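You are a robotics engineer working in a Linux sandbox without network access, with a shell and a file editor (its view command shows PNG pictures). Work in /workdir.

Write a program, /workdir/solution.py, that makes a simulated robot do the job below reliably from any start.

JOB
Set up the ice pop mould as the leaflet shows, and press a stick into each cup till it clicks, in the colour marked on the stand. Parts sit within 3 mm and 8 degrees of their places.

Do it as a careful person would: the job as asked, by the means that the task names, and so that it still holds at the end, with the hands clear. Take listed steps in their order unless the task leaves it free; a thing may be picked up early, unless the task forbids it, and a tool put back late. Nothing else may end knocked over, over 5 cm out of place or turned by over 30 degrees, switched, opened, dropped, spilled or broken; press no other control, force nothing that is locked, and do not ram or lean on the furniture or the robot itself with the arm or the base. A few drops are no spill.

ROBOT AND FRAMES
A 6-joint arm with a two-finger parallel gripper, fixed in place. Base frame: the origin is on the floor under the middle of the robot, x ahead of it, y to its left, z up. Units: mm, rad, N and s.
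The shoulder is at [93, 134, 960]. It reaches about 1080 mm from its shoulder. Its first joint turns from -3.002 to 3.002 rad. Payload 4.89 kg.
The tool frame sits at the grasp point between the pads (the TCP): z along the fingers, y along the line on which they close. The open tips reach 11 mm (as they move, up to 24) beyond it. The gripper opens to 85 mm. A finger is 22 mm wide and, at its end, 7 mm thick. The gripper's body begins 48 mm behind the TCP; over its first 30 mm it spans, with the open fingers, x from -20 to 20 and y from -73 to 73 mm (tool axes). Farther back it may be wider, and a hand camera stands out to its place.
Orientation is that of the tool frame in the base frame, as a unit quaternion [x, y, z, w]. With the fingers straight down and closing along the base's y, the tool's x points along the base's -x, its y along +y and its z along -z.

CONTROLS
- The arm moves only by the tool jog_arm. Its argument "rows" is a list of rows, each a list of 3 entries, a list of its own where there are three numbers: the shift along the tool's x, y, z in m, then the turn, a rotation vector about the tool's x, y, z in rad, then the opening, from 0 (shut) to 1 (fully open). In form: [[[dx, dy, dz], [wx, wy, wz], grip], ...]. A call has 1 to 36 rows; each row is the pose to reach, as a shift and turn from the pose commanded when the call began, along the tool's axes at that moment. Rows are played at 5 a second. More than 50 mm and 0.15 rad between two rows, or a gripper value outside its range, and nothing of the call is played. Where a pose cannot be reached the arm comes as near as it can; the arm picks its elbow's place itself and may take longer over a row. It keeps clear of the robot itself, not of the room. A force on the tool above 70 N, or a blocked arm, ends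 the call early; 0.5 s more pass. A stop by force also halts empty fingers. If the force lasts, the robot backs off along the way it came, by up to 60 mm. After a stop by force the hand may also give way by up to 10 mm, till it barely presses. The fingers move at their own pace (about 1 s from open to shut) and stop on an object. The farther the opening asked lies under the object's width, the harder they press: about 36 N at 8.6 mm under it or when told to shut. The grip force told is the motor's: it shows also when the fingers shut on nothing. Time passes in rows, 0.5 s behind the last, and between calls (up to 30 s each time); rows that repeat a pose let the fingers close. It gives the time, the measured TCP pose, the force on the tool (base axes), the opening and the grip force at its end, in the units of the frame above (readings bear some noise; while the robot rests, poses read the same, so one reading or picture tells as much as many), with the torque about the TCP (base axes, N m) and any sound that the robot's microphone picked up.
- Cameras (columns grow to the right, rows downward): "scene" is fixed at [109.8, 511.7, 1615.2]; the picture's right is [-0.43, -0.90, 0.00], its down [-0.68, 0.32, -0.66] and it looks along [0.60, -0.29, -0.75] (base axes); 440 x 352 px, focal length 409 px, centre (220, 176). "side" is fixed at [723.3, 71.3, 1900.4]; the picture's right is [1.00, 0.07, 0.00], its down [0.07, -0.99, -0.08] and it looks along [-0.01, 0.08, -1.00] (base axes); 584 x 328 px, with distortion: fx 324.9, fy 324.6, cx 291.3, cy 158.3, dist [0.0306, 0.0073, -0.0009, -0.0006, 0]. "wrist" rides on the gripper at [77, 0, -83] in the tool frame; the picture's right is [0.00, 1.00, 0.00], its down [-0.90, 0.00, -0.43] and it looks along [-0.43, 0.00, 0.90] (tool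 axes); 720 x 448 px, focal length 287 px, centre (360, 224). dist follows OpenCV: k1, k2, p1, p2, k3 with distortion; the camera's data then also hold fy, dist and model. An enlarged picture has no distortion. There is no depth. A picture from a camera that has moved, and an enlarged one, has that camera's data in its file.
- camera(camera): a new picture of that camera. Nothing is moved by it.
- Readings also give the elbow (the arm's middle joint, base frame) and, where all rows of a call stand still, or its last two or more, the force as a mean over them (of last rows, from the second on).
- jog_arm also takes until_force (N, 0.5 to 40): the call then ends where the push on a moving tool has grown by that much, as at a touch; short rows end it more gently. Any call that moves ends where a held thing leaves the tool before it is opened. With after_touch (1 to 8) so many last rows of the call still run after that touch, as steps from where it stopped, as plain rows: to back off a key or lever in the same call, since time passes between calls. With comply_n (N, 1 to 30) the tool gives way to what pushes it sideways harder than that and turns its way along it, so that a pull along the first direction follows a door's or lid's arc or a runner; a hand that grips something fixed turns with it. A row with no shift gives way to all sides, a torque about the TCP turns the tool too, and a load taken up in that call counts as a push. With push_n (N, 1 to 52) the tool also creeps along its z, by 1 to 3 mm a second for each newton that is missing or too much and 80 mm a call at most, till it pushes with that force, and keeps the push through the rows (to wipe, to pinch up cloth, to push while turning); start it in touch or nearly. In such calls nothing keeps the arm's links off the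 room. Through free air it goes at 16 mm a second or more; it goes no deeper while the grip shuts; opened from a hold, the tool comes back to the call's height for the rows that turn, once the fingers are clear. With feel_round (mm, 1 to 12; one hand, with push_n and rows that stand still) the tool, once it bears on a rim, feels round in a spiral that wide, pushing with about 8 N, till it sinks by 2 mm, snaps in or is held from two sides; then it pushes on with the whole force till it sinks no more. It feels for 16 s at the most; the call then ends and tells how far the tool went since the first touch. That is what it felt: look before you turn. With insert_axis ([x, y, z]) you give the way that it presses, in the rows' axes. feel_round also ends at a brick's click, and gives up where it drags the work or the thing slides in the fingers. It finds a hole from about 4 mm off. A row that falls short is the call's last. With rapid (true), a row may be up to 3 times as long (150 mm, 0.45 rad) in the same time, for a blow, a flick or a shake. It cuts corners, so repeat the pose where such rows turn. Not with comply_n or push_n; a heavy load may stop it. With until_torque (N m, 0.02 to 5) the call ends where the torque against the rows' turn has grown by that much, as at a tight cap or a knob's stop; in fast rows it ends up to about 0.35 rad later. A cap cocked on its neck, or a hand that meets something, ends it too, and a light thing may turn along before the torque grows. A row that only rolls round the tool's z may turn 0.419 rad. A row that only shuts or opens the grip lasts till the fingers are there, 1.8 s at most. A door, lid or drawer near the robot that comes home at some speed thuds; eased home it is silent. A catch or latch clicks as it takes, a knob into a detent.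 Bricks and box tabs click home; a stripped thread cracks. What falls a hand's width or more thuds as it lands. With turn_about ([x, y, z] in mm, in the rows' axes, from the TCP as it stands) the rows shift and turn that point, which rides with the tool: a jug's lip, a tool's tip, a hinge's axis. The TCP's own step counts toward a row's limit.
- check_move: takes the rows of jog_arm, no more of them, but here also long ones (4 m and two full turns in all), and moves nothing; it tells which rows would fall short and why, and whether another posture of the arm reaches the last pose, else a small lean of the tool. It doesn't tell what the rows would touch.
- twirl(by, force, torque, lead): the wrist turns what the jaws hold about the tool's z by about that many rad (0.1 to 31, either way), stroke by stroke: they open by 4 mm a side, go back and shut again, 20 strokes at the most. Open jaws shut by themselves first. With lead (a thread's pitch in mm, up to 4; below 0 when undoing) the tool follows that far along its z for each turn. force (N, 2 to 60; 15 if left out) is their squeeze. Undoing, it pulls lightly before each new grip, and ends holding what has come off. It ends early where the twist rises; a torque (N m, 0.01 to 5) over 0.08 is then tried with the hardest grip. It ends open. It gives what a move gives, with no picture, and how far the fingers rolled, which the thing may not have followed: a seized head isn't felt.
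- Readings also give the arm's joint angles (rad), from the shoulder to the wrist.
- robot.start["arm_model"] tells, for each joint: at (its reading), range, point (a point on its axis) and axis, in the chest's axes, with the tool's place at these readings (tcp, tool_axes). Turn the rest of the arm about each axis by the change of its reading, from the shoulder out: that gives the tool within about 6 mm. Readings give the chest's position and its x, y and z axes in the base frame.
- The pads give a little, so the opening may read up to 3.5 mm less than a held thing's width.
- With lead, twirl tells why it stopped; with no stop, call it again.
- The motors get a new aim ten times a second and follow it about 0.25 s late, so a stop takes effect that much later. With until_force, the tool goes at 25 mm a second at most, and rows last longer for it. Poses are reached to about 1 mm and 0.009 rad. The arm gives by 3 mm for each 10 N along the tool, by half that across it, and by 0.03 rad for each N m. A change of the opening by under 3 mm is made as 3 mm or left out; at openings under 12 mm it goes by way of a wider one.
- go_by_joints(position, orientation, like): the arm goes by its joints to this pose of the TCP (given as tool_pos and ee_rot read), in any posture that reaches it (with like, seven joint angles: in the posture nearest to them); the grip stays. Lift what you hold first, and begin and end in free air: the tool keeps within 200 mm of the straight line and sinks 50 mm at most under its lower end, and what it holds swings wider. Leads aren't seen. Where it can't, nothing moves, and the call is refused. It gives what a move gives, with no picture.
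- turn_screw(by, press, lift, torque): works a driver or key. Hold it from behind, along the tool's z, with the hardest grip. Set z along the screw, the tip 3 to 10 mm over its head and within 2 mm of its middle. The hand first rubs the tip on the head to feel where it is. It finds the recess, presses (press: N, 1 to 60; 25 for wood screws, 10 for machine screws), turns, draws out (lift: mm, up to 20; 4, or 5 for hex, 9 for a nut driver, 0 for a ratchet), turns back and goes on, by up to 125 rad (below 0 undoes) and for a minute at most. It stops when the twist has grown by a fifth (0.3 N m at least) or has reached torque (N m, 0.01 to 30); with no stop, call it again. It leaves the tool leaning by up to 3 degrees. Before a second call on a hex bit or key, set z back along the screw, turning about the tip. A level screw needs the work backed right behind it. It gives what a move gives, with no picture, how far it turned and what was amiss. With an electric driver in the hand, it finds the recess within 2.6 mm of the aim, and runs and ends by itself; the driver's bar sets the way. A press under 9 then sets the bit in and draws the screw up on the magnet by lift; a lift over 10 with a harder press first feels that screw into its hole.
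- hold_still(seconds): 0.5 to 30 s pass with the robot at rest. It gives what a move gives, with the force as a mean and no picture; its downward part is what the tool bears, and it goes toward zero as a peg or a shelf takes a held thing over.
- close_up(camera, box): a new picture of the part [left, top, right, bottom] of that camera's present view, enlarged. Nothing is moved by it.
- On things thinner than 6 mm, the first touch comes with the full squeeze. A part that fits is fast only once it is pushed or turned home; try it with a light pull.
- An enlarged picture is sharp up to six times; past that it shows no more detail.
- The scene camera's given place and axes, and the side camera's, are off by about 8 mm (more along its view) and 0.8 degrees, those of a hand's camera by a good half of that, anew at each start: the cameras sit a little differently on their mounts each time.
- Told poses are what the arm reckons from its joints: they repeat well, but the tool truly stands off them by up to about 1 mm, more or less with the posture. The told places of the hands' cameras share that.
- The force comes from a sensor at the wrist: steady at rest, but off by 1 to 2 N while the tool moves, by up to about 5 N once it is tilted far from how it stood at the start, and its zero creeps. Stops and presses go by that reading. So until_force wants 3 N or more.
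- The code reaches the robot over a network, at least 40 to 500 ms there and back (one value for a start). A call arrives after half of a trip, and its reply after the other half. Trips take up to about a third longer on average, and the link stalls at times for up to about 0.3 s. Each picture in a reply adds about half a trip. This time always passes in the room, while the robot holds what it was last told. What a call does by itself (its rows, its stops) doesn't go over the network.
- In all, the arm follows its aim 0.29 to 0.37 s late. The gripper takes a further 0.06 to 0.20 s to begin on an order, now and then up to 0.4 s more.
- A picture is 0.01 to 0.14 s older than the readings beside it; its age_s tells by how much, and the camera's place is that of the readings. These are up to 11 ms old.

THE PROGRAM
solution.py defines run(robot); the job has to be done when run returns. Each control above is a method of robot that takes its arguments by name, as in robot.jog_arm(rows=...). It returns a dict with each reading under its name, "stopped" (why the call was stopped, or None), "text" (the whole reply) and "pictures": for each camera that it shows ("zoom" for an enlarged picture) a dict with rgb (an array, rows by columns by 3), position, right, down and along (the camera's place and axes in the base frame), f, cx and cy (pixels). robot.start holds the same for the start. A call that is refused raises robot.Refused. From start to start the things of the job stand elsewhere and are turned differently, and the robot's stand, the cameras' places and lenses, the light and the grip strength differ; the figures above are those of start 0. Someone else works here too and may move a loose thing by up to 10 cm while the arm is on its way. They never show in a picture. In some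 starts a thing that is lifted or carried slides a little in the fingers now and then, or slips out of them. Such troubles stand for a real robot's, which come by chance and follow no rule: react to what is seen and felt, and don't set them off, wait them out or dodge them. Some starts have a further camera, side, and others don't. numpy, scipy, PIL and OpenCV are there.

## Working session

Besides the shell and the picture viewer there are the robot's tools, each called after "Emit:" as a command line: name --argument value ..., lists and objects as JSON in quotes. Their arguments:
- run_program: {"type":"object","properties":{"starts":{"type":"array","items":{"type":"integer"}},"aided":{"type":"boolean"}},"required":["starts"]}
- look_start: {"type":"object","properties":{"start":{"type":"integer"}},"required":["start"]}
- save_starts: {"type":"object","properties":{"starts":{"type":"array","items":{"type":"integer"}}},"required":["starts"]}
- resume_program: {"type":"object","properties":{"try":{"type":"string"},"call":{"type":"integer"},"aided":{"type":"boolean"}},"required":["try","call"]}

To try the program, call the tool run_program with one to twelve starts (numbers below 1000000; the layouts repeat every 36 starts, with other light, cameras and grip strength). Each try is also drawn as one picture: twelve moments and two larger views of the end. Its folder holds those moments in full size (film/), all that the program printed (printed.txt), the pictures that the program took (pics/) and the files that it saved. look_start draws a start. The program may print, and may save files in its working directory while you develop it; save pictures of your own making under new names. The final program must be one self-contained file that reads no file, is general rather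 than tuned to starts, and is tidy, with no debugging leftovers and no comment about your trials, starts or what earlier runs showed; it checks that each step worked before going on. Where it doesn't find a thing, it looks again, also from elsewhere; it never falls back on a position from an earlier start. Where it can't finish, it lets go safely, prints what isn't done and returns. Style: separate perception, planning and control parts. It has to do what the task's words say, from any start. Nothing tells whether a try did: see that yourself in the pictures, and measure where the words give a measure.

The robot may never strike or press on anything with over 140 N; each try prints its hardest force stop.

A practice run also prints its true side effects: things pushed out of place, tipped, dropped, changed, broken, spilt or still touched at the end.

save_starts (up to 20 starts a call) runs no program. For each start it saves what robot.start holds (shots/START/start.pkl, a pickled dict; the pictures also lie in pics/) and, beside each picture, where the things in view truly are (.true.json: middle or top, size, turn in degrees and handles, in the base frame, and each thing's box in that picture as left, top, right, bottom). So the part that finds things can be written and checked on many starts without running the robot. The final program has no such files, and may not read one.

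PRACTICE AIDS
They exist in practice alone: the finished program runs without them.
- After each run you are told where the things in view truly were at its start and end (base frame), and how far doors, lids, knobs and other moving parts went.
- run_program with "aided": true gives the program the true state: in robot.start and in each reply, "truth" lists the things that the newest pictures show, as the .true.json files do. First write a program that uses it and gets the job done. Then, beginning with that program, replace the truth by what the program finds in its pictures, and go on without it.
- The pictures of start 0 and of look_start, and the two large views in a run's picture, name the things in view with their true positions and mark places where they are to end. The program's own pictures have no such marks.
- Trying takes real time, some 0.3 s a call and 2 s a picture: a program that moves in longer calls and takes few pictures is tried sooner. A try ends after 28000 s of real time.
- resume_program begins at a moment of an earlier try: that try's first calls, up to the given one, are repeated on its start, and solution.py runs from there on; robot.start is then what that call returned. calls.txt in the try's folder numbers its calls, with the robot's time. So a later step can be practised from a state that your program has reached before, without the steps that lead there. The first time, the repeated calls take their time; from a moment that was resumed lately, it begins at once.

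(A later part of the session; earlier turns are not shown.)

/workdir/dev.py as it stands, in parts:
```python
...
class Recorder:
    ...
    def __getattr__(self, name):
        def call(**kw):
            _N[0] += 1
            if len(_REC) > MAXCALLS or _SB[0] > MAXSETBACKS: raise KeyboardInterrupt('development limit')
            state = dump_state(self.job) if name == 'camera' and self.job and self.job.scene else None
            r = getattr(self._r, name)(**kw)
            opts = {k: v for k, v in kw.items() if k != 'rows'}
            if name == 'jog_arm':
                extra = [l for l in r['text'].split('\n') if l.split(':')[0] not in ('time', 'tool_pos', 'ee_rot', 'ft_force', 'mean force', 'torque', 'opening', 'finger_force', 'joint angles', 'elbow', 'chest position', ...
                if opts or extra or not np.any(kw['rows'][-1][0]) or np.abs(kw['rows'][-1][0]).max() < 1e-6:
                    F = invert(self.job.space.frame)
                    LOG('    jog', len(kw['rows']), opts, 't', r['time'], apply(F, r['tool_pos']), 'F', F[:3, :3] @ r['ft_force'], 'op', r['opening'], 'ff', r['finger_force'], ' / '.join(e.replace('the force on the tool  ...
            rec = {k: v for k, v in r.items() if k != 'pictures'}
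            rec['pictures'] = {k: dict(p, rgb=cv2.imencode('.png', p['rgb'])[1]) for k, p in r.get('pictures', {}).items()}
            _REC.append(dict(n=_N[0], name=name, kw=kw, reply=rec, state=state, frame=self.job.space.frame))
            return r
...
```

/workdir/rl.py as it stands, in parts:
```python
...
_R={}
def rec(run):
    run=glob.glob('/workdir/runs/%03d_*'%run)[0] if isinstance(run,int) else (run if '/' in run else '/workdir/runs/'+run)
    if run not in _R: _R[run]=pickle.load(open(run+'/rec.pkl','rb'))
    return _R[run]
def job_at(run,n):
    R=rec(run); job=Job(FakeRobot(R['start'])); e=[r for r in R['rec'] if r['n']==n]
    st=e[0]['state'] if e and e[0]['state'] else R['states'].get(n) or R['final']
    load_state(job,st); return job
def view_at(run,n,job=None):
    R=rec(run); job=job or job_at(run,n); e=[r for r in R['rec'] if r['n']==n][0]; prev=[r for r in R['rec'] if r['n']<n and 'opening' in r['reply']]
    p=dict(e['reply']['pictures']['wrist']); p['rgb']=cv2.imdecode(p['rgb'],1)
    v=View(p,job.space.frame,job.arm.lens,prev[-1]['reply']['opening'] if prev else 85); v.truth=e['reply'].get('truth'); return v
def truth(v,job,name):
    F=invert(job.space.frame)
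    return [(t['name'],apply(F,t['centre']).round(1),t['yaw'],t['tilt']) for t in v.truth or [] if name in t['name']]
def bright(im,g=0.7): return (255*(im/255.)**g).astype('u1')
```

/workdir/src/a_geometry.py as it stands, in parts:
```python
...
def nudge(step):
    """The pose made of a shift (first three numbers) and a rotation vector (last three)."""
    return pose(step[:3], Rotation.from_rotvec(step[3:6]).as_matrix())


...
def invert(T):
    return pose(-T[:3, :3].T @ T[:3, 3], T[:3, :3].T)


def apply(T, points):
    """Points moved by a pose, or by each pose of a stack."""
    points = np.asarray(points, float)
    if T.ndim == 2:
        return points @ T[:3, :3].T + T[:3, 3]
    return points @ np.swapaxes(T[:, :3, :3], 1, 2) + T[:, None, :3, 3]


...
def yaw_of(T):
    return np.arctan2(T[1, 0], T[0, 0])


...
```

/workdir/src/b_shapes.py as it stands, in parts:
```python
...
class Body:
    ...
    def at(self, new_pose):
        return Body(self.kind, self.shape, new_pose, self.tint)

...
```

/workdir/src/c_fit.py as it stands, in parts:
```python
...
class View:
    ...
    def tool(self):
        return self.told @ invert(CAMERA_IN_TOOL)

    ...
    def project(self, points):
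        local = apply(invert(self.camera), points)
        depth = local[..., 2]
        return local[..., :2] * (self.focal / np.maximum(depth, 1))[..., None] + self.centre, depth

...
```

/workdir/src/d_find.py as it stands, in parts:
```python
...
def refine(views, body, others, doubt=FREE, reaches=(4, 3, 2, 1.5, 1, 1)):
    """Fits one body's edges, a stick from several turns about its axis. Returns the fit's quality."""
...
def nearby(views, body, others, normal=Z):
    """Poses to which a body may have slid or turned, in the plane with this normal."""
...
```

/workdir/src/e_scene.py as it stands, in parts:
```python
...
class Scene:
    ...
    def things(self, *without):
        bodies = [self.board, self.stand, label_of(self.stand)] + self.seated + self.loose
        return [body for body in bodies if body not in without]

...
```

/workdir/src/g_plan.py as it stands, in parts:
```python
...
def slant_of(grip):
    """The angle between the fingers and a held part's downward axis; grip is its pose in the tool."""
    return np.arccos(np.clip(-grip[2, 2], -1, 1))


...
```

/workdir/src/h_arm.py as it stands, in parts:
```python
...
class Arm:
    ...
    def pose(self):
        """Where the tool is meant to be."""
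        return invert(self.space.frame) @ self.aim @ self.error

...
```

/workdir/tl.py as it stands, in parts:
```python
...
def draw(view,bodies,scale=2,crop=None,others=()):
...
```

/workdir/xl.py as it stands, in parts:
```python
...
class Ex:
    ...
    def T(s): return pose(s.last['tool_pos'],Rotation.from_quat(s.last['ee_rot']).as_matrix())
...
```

```bash
cd /workdir && cat > t13.py <<'E'
exec(open('/workdir/rl.py').read())
for run,n in (('024_start13',50),('024_start6',51),('024_start5',257),('024_start19',328),('024_start2',163),('024_start2',313),('024_start7',333),('024_start6',290)):
    R=rec(run); e=[r for r in R['rec'] if r['n']==n][0]; p=[r for r in R['rec'] if r['n']<n and 'tool_pos' in r['reply']][-1]
    T0=pose(p['reply']['tool_pos'],Rotation.from_quat(p['reply']['ee_rot']).as_matrix()); F=invert(e['frame'])
    P=[F@T0@nudge(np.r_[np.array(r[0])*1000,r[1]]) for r in e['kw']['rows']]
    print(run,n,[l for l in e['reply']['text'].split('\n') if 'stopped' in l or 'heard' in l], 'dt',round(e['reply']['time']-p['reply']['time'],1))
    print('   ',' '.join('(%d,%d,%d|%d)'%(*T[:3,3],np.degrees(yaw_of(T))) for T in P[::3]))
E
python3 t13.py
```

```text
024_start13 50 ['stopped in row 24: the held thing left the tool; the commanded pose is now the measured one'] dt 6.1
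    (225,103,97|179) (218,98,169|-174) (190,82,169|-153) (163,66,169|-131) (136,49,169|-109) (109,33,169|-87) (81,17,169|-66) (54,1,169|-44) (27,-15,169|-22) (0,-31,169|0) (0,-31,132|0)
024_start6 51 ['stopped in row 22: the held thing left the tool; the commanded pose is now the measured one'] dt 6.2
    (142,101,96|-179) (140,97,169|-173) (133,80,169|-152) (126,64,169|-130) (119,48,170|-109) (112,32,170|-87) (104,15,170|-65) (97,0,170|-44) (90,-17,170|-22) (83,-33,170|0) (83,-33,133|0)
024_start5 257 ['heard: thud', 'stopped in row 34: the held thing left the tool; the commanded pose is now the measured one'] dt 8.4
    (397,47,80|-139) (397,47,186|-139) (324,40,209|-121) (233,30,209|-98) (143,21,209|-76) (52,11,208|-54) (-37,2,208|-32) (-128,-6,208|-9) (-219,-16,207|12) (-309,-25,207|34) (-400,-34,207|57) (-412,-36,103|60)
024_start19 328 ['heard: thud', 'stopped in row 9: the held thing left the tool; the commanded pose is now the measured one'] dt 2.9
    (221,-135,78|-160) (221,-136,182|-160) (191,-125,208|-137) (153,-111,208|-113) (115,-98,208|-96) (78,-85,208|-82) (40,-71,208|-70) (2,-58,208|-55) (-34,-45,208|-33) (-68,-33,208|-3) (-71,-31,206|0)
024_start2 163 ['heard: thud', 'stopped in row 9: the held thing left the tool; the commanded pose is now the measured one'] dt 3.3
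    (-253,-103,148|124) (-253,-103,254|124) (-148,-58,260|138) (-39,-11,261|152) (54,29,244|164) (55,29,205|164)
024_start2 313 ['stopped in row 19: the held thing left the tool; the commanded pose is now the measured one'] dt 5.2
    (-261,199,78|118) (-261,198,181|118) (-247,190,258|129) (-204,165,258|156) (-161,140,258|173) (-118,115,258|-176) (-75,90,258|-166) (-32,65,258|-155) (10,40,258|-136) (51,16,253|-105) (51,16,215|-105)
024_start7 333 ['stopped in row 13: the held thing left the tool; the commanded pose is now the measured one'] dt 3.9
    (-63,184,80|-132) (-131,153,109|-130) (-238,105,109|-126) (-344,57,109|-123) (-450,10,107|-119) (-450,10,68|-119)
024_start6 290 ['stopped in row 6: the held thing left the tool; the commanded pose is now the measured one'] dt 3.2
    (227,-107,95|173) (170,-104,140|179) (55,-99,139|-168) (-59,-93,138|-156) (-174,-88,138|-143) (-289,-82,137|-130) (-388,-77,120|-119) (-388,-77,82|-119)
```

```bash
cd /workdir && cat > t13.py <<'E'
exec(open('/workdir/rl.py').read())
for d in sorted(glob.glob('runs/0[12][0-9]_*/rec.pkl')):
    run=d.split('/')[1]
    if int(run[:3])<int(sys.argv[1]): continue
    R=rec(run)['rec']
    for i,e in enumerate(R):
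        if 'left the tool' in str(e['reply'].get('stopped')):
            F=invert(e['frame']); 
            def tr(r): return [(t['name'],tuple(apply(F,t['centre']).round().astype(int).tolist()),t['tilt']) for t in r['reply'].get('truth',[]) if any(k in t['name'] for k in('stick','cup','rail'))]
            before=set(x for r in R[max(i-60,0):i] for x in tr(r)); 
            new=[]
            for r in R[i:i+22]:
                for x in tr(r):
                    if x not in new and not any(x[0]==b[0] and np.linalg.norm(np.subtract(x[1],b[1]))<4 for b in before): new.append(x)
            print(run,e['n'],'tool',apply(F,e['reply']['tool_pos']).round(),'ff',R[i-2]['reply'].get('finger_force'),new[:4])
    _R.clear()
E
python3 t13.py 18
```

```text
018_start3 232 tool [-305.  -77.  259.] ff 26.1 [('yellow pop stick', (-253, -21, 32), 110), ('yellow pop stick', (-253, -22, 33), 110)]
018_start3 342 tool [-401.  -88.  139.] ff 21.1 [('yellow pop stick', (-388, -56, 23), 105), ('yellow pop stick', (-388, -55, 23), 105)]
019_start2 63 tool [-201.  102.   73.] ff 0.0 []
019_start9 140 tool [-13.  69. 260.] ff 18.6 [('mould cup', (-20, 170, 15), 85), ('mould cup', (-20, 171, 15), 85)]
024_start13 50 tool [ 46.  -5. 170.] ff 42.9 [('blue rail', (36, -118, 34), 21), ('yellow pop stick', (-33, -108, 23), 104), ('blue rail', (-32, -404, -734), 0), ('yellow pop stick', (-37, -110, 24), 107)]
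024_start19 328 tool [ 177. -120.  209.] ff 42.8 [('red pop stick', (104, -117, 27), 105), ('yellow pop stick', (33, -123, 24), 104), ('red pop stick', (120, -103, 24), 110)]
024_start2 49 tool [220. 206.  84.] ff 0.1 [('green pop stick', (256, 207, 23), 105), ('green pop stick', (256, 206, 23), 104)]
024_start2 163 tool [-110.  -41.  260.] ff 17.0 [('mould cup', (-130, -109, 18), 83), ('mould cup', (-120, -106, 18), 84)]
024_start2 313 tool [-88.  99. 259.] ff 30.1 [('green pop stick', (58, 152, 24), 94), ('green pop stick', (55, 159, 24), 106)]
024_start5 257 tool [-412.  -34.  139.] ff 44.7 [('red pop stick', (-450, -96, 23), 106), ('red pop stick', (-454, -93, 22), 104)]
024_start6 51 tool [ 99.   2. 170.] ff 31.9 [('blue rail', (108, 151, 18), 9)]
024_start6 99 tool [-161.   -5.  145.] ff 0.0 []
024_start6 290 tool [ 129. -103.  140.] ff 27.7 [('green pop stick', (300, -146, 24), 107), ('green pop stick', (298, -140, 24), 110)]
024_start7 66 tool [218. 103.  84.] ff 0.0 []
024_start7 333 tool [-446.   11.  108.] ff 43.2 [('green pop stick', (-479, -64, 21), 95), ('green pop stick', (-463, -70, 23), 110)]
```

```bash
cd /workdir && cat > t14.py <<'E'
exec(open('/workdir/rl.py').read())
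run='024_start15'; R=rec(run)
for n in (200,202,204,206):
    e=[r for r in R['rec'] if r['n']==n][0]; p=[r for r in R['rec'] if r['n']<n and 'tool_pos' in r['reply']][-1]
    T0=pose(p['reply']['tool_pos'],Rotation.from_quat(p['reply']['ee_rot']).as_matrix()); F=invert(e['frame'])
    P=[F@T0@nudge(np.r_[np.array(r[0])*1000,r[1]]) for r in e['kw']['rows']]
    print(n,' '.join('(%d,%d,%d|%d)'%(*T[:3,3],np.degrees(yaw_of(T))) for T in P), e['reply'].get('heard'))
ims=[]
for n in (199,201,203,205,207,213,216,224,226,235,249,275):
    job=job_at(run,n); v=view_at(run,n,job); print(n,v.tool[:3,3].round(1),[t for t in truth(v,job,'yellow') if t[1][2]>60])
    ims.append(cv2.resize(bright(v.rgb[100:340,200:520,::-1]),None,fx=1.1,fy=1.1))
cv2.imwrite('/tmp/a.png',np.vstack([np.hstack(ims[i:i+4]) for i in (0,4,8)]))
E
python3 t14.py
```

```text
200 (176,26,189|177) (176,26,215|177) (176,26,254|177) (142,27,260|177) (104,28,260|178) (65,29,260|179) (26,31,260|179) (2,31,245|-179) (2,32,220|-179) (2,32,207|-179) (2,32,207|-179) (2,32,207|-179) None
202 (3,32,207|178) (4,31,208|174) (5,30,209|169) (6,28,211|163) (7,27,212|158) (8,26,213|153) (9,24,215|147) (10,23,216|141) (11,22,217|137) (11,22,218|135) (11,22,218|135) (11,22,218|135) None
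204 (8,24,215|135) (8,24,215|135) (8,24,215|135) None
206 (7,26,220|134) (7,26,220|134) (7,26,220|134) None
199 [174.9  25.9 177.1] [('yellow pop stick', array([176.2,  26.5, 135.3]), -47.0, 1)]
201 [  1.8  32.4 207.4] [('yellow pop stick', array([  2.9,  31.7, 166.3]), -45.0, 0)]
203 [ 11.4  21.6 218.1] [('yellow pop stick', array([ -3.4,  39.5, 183.3]), -89.0, 33)]
205 [  8.9  24.6 215.3] [('yellow pop stick', array([ -4.9,  39.5, 179.3]), -90.0, 29)]
207 [  6.7  26.2 220.8] [('yellow pop stick', array([ -4.9,  39.5, 183.3]), -90.0, 26)]
213 [ 24.6   6.8 218.8] [('yellow pop stick', array([ 31.9,   2.7, 109.3]), 125.0, 180)]
216 [ 13.7  20.  196.1] [('yellow pop stick', array([ 31.9,   2.7, 109.3]), 125.0, 180)]
224 [ 28.    2.8 201.6] [('yellow pop stick', array([ 30.5,   2.7, 180.3]), 126.0, 178)]
226 [  0.6  33.6 215.3] [('yellow pop stick', array([  2.9,  33.1, 194.3]), 80.0, 179)]
235 [ -8.2  33.2 188.8] [('yellow pop stick', array([  1.5,  34.5, 121.3]), 81.0, 180)]
249 [  0.8  33.3 140.2] [('yellow pop stick', array([  0.8,  33.8, 121.3]), 135.0, 180)]
275 [ -0.2  36.8 194.5] [('yellow pop stick', array([  0.8,  32.4, 121.3]), 136.0, 180)]
```

View /tmp/a.png

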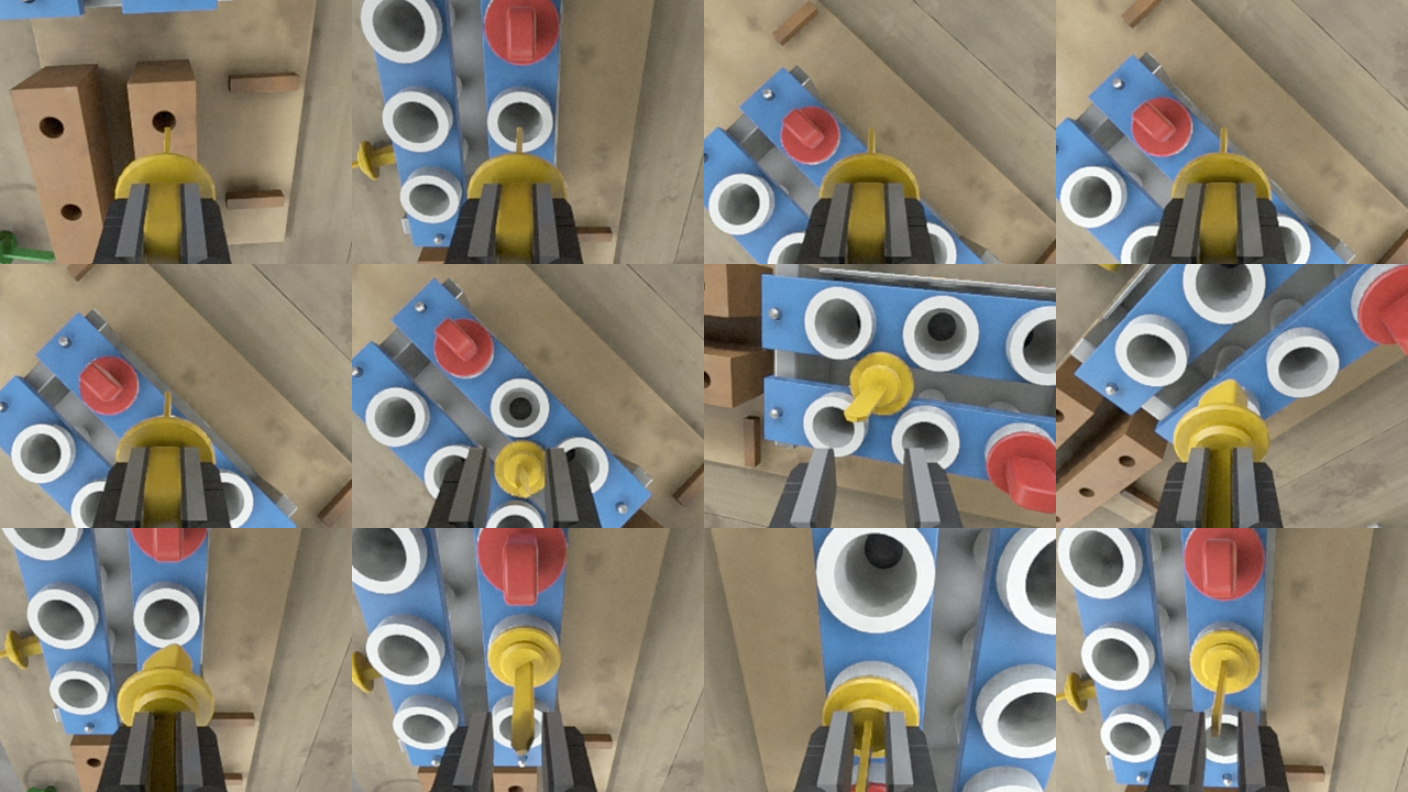

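```bash
cd /workdir && cat > t14.py <<'E'
exec(open('/workdir/rl.py').read())
run='024_start15'; R=rec(run)
ims=[]
def outline(im,v,b,s,o):
    for so in b.shape.solids:
        p=v.project(apply(b.pose,so.points))[0]
        cv2.polylines(im,[cv2.convexHull(((p-o)*s*8).astype('i4'))],True,(0,0,255),1,cv2.LINE_AA,3)
for n in (199,201):
    job=job_at(run,n); v=view_at(run,n,job); h=job.hand; part=h.held; part.pose=v.tool@h.grip; others=job.scene.things(part)
    doubt=np.r_[2.5-Y,0.02+0.03*Y]
    for k,g in enumerate([part.pose]+list(nearby([v],part,others,v.tool[:3,1]))[:3]):
        t=part.at(g); e=refine([v],t,others,doubt); gr=invert(v.tool)@t.pose
        print(n,k,'%.2f/%d'%e,gr[:3,3].round(1),'slant %.1f'%np.degrees(slant_of(gr)))
        im=draw(v,[t],scale=3,others=others); outline(im,v,t,3,0); ims.append(im[190*3:320*3,305*3:415*3])
cv2.imwrite('/tmp/a.png',np.vstack([np.hstack(ims[i:i+4]) for i in (0,4)]))
E
python3 t14.py; cat t_grip.py
```

```text
199 0 0.83/81 [ 0.4  0.2 30.3] slant 0.2
199 1 0.70/52 [ 1.4  0.2 23.3] slant 42.5
199 2 0.48/56 [-7.2 -0.1 30.4] slant 0.9
199 3 0.76/76 [-2.1 -0.1 35.4] slant 0.2
201 0 0.70/78 [-0.3 -0.1 31.3] slant 0.1
201 1 0.76/52 [-0.8 -0.  27.1] slant 34.0
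201 2 0.42/61 [-6.5  0.2 30.2] slant 0.4
201 3 0.70/75 [-2.2 -0.1 35.4] slant 0.3
exec(open('rl.py').read())
CASES='v/gripcases.pkl'
def cases():
    for run in sorted(glob.glob('runs/01[89]_*')):
        R=rec('/workdir/'+run)
        for r in R['rec']:
            if r['name']=='camera' and r['state'] and r['state']['held'] is not None:
                job=job_at('/workdir/'+run,r['n']); v=view_at('/workdir/'+run,r['n'],job); h=job.hand; part=h.held; part.pose=v.tool@h.grip
                F=invert(job.space.frame); ts=[(np.linalg.norm(apply(F,t['centre'])-part.middle),apply(F,t['centre']),t['tilt']) for t in v.truth or [] if part.kind in t['name']]
                if not ts: continue
                d,c,tilt=min(ts,key=lambda t:t[0])
                if d>25: continue
                flat=None
                if part.kind!='cup':
                    i=np.argmax(np.abs(h.grip[1,:3]))
                    if abs(h.grip[1,i])>0.995: flat=np.eye(3)[i]
                doubt=FREE if flat is None else np.r_[8-6.5*flat,0.02+0.28*flat]
                yield run[5:],r['n'],job,v,part,doubt,c,tilt
def err(part,c,tilt): return np.r_[part.middle-c,np.degrees(tilt_of(part.pose))-tilt]
if __name__=='__main__':
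  rows=[]
  for run,n,job,v,part,doubt,c,tilt in cases():
    prior=part.pose.copy(); e0=err(part,c,tilt); others=job.scene.things(part)
    out=[]
    def trial(P,d):
        b=part.at(P); q=refine([v],b,others,d); s=shown_share(Evidence([v],part.tint,others),b)[0]
        st=step_between(prior,b.pose); 
        out.append((q[0],q[1],s,np.linalg.norm(b.middle-part.middle),np.degrees(np.arccos(np.clip(prior[:3,2]@b.pose[:3,2],-1,1))),*err(b,c,tilt)))
    trial(prior,np.minimum(doubt,[.3,.3,.3,.004,.004,.004])); trial(prior,np.minimum(doubt,[1,1,1,.015,.015,.015])); trial(prior,doubt)
    for a in np.arange(6)*np.pi/3: trial(v.tool@shift(7*np.cos(a),0,7*np.sin(a))@invert(v.tool)@prior,doubt)
    rows.append((run,n,part.kind,part.tint,np.degrees(slant_of(job.hand.grip)),e0,np.array(out)))
  pickle.dump(rows,open(CASES,'wb')); print(len(rows))
```

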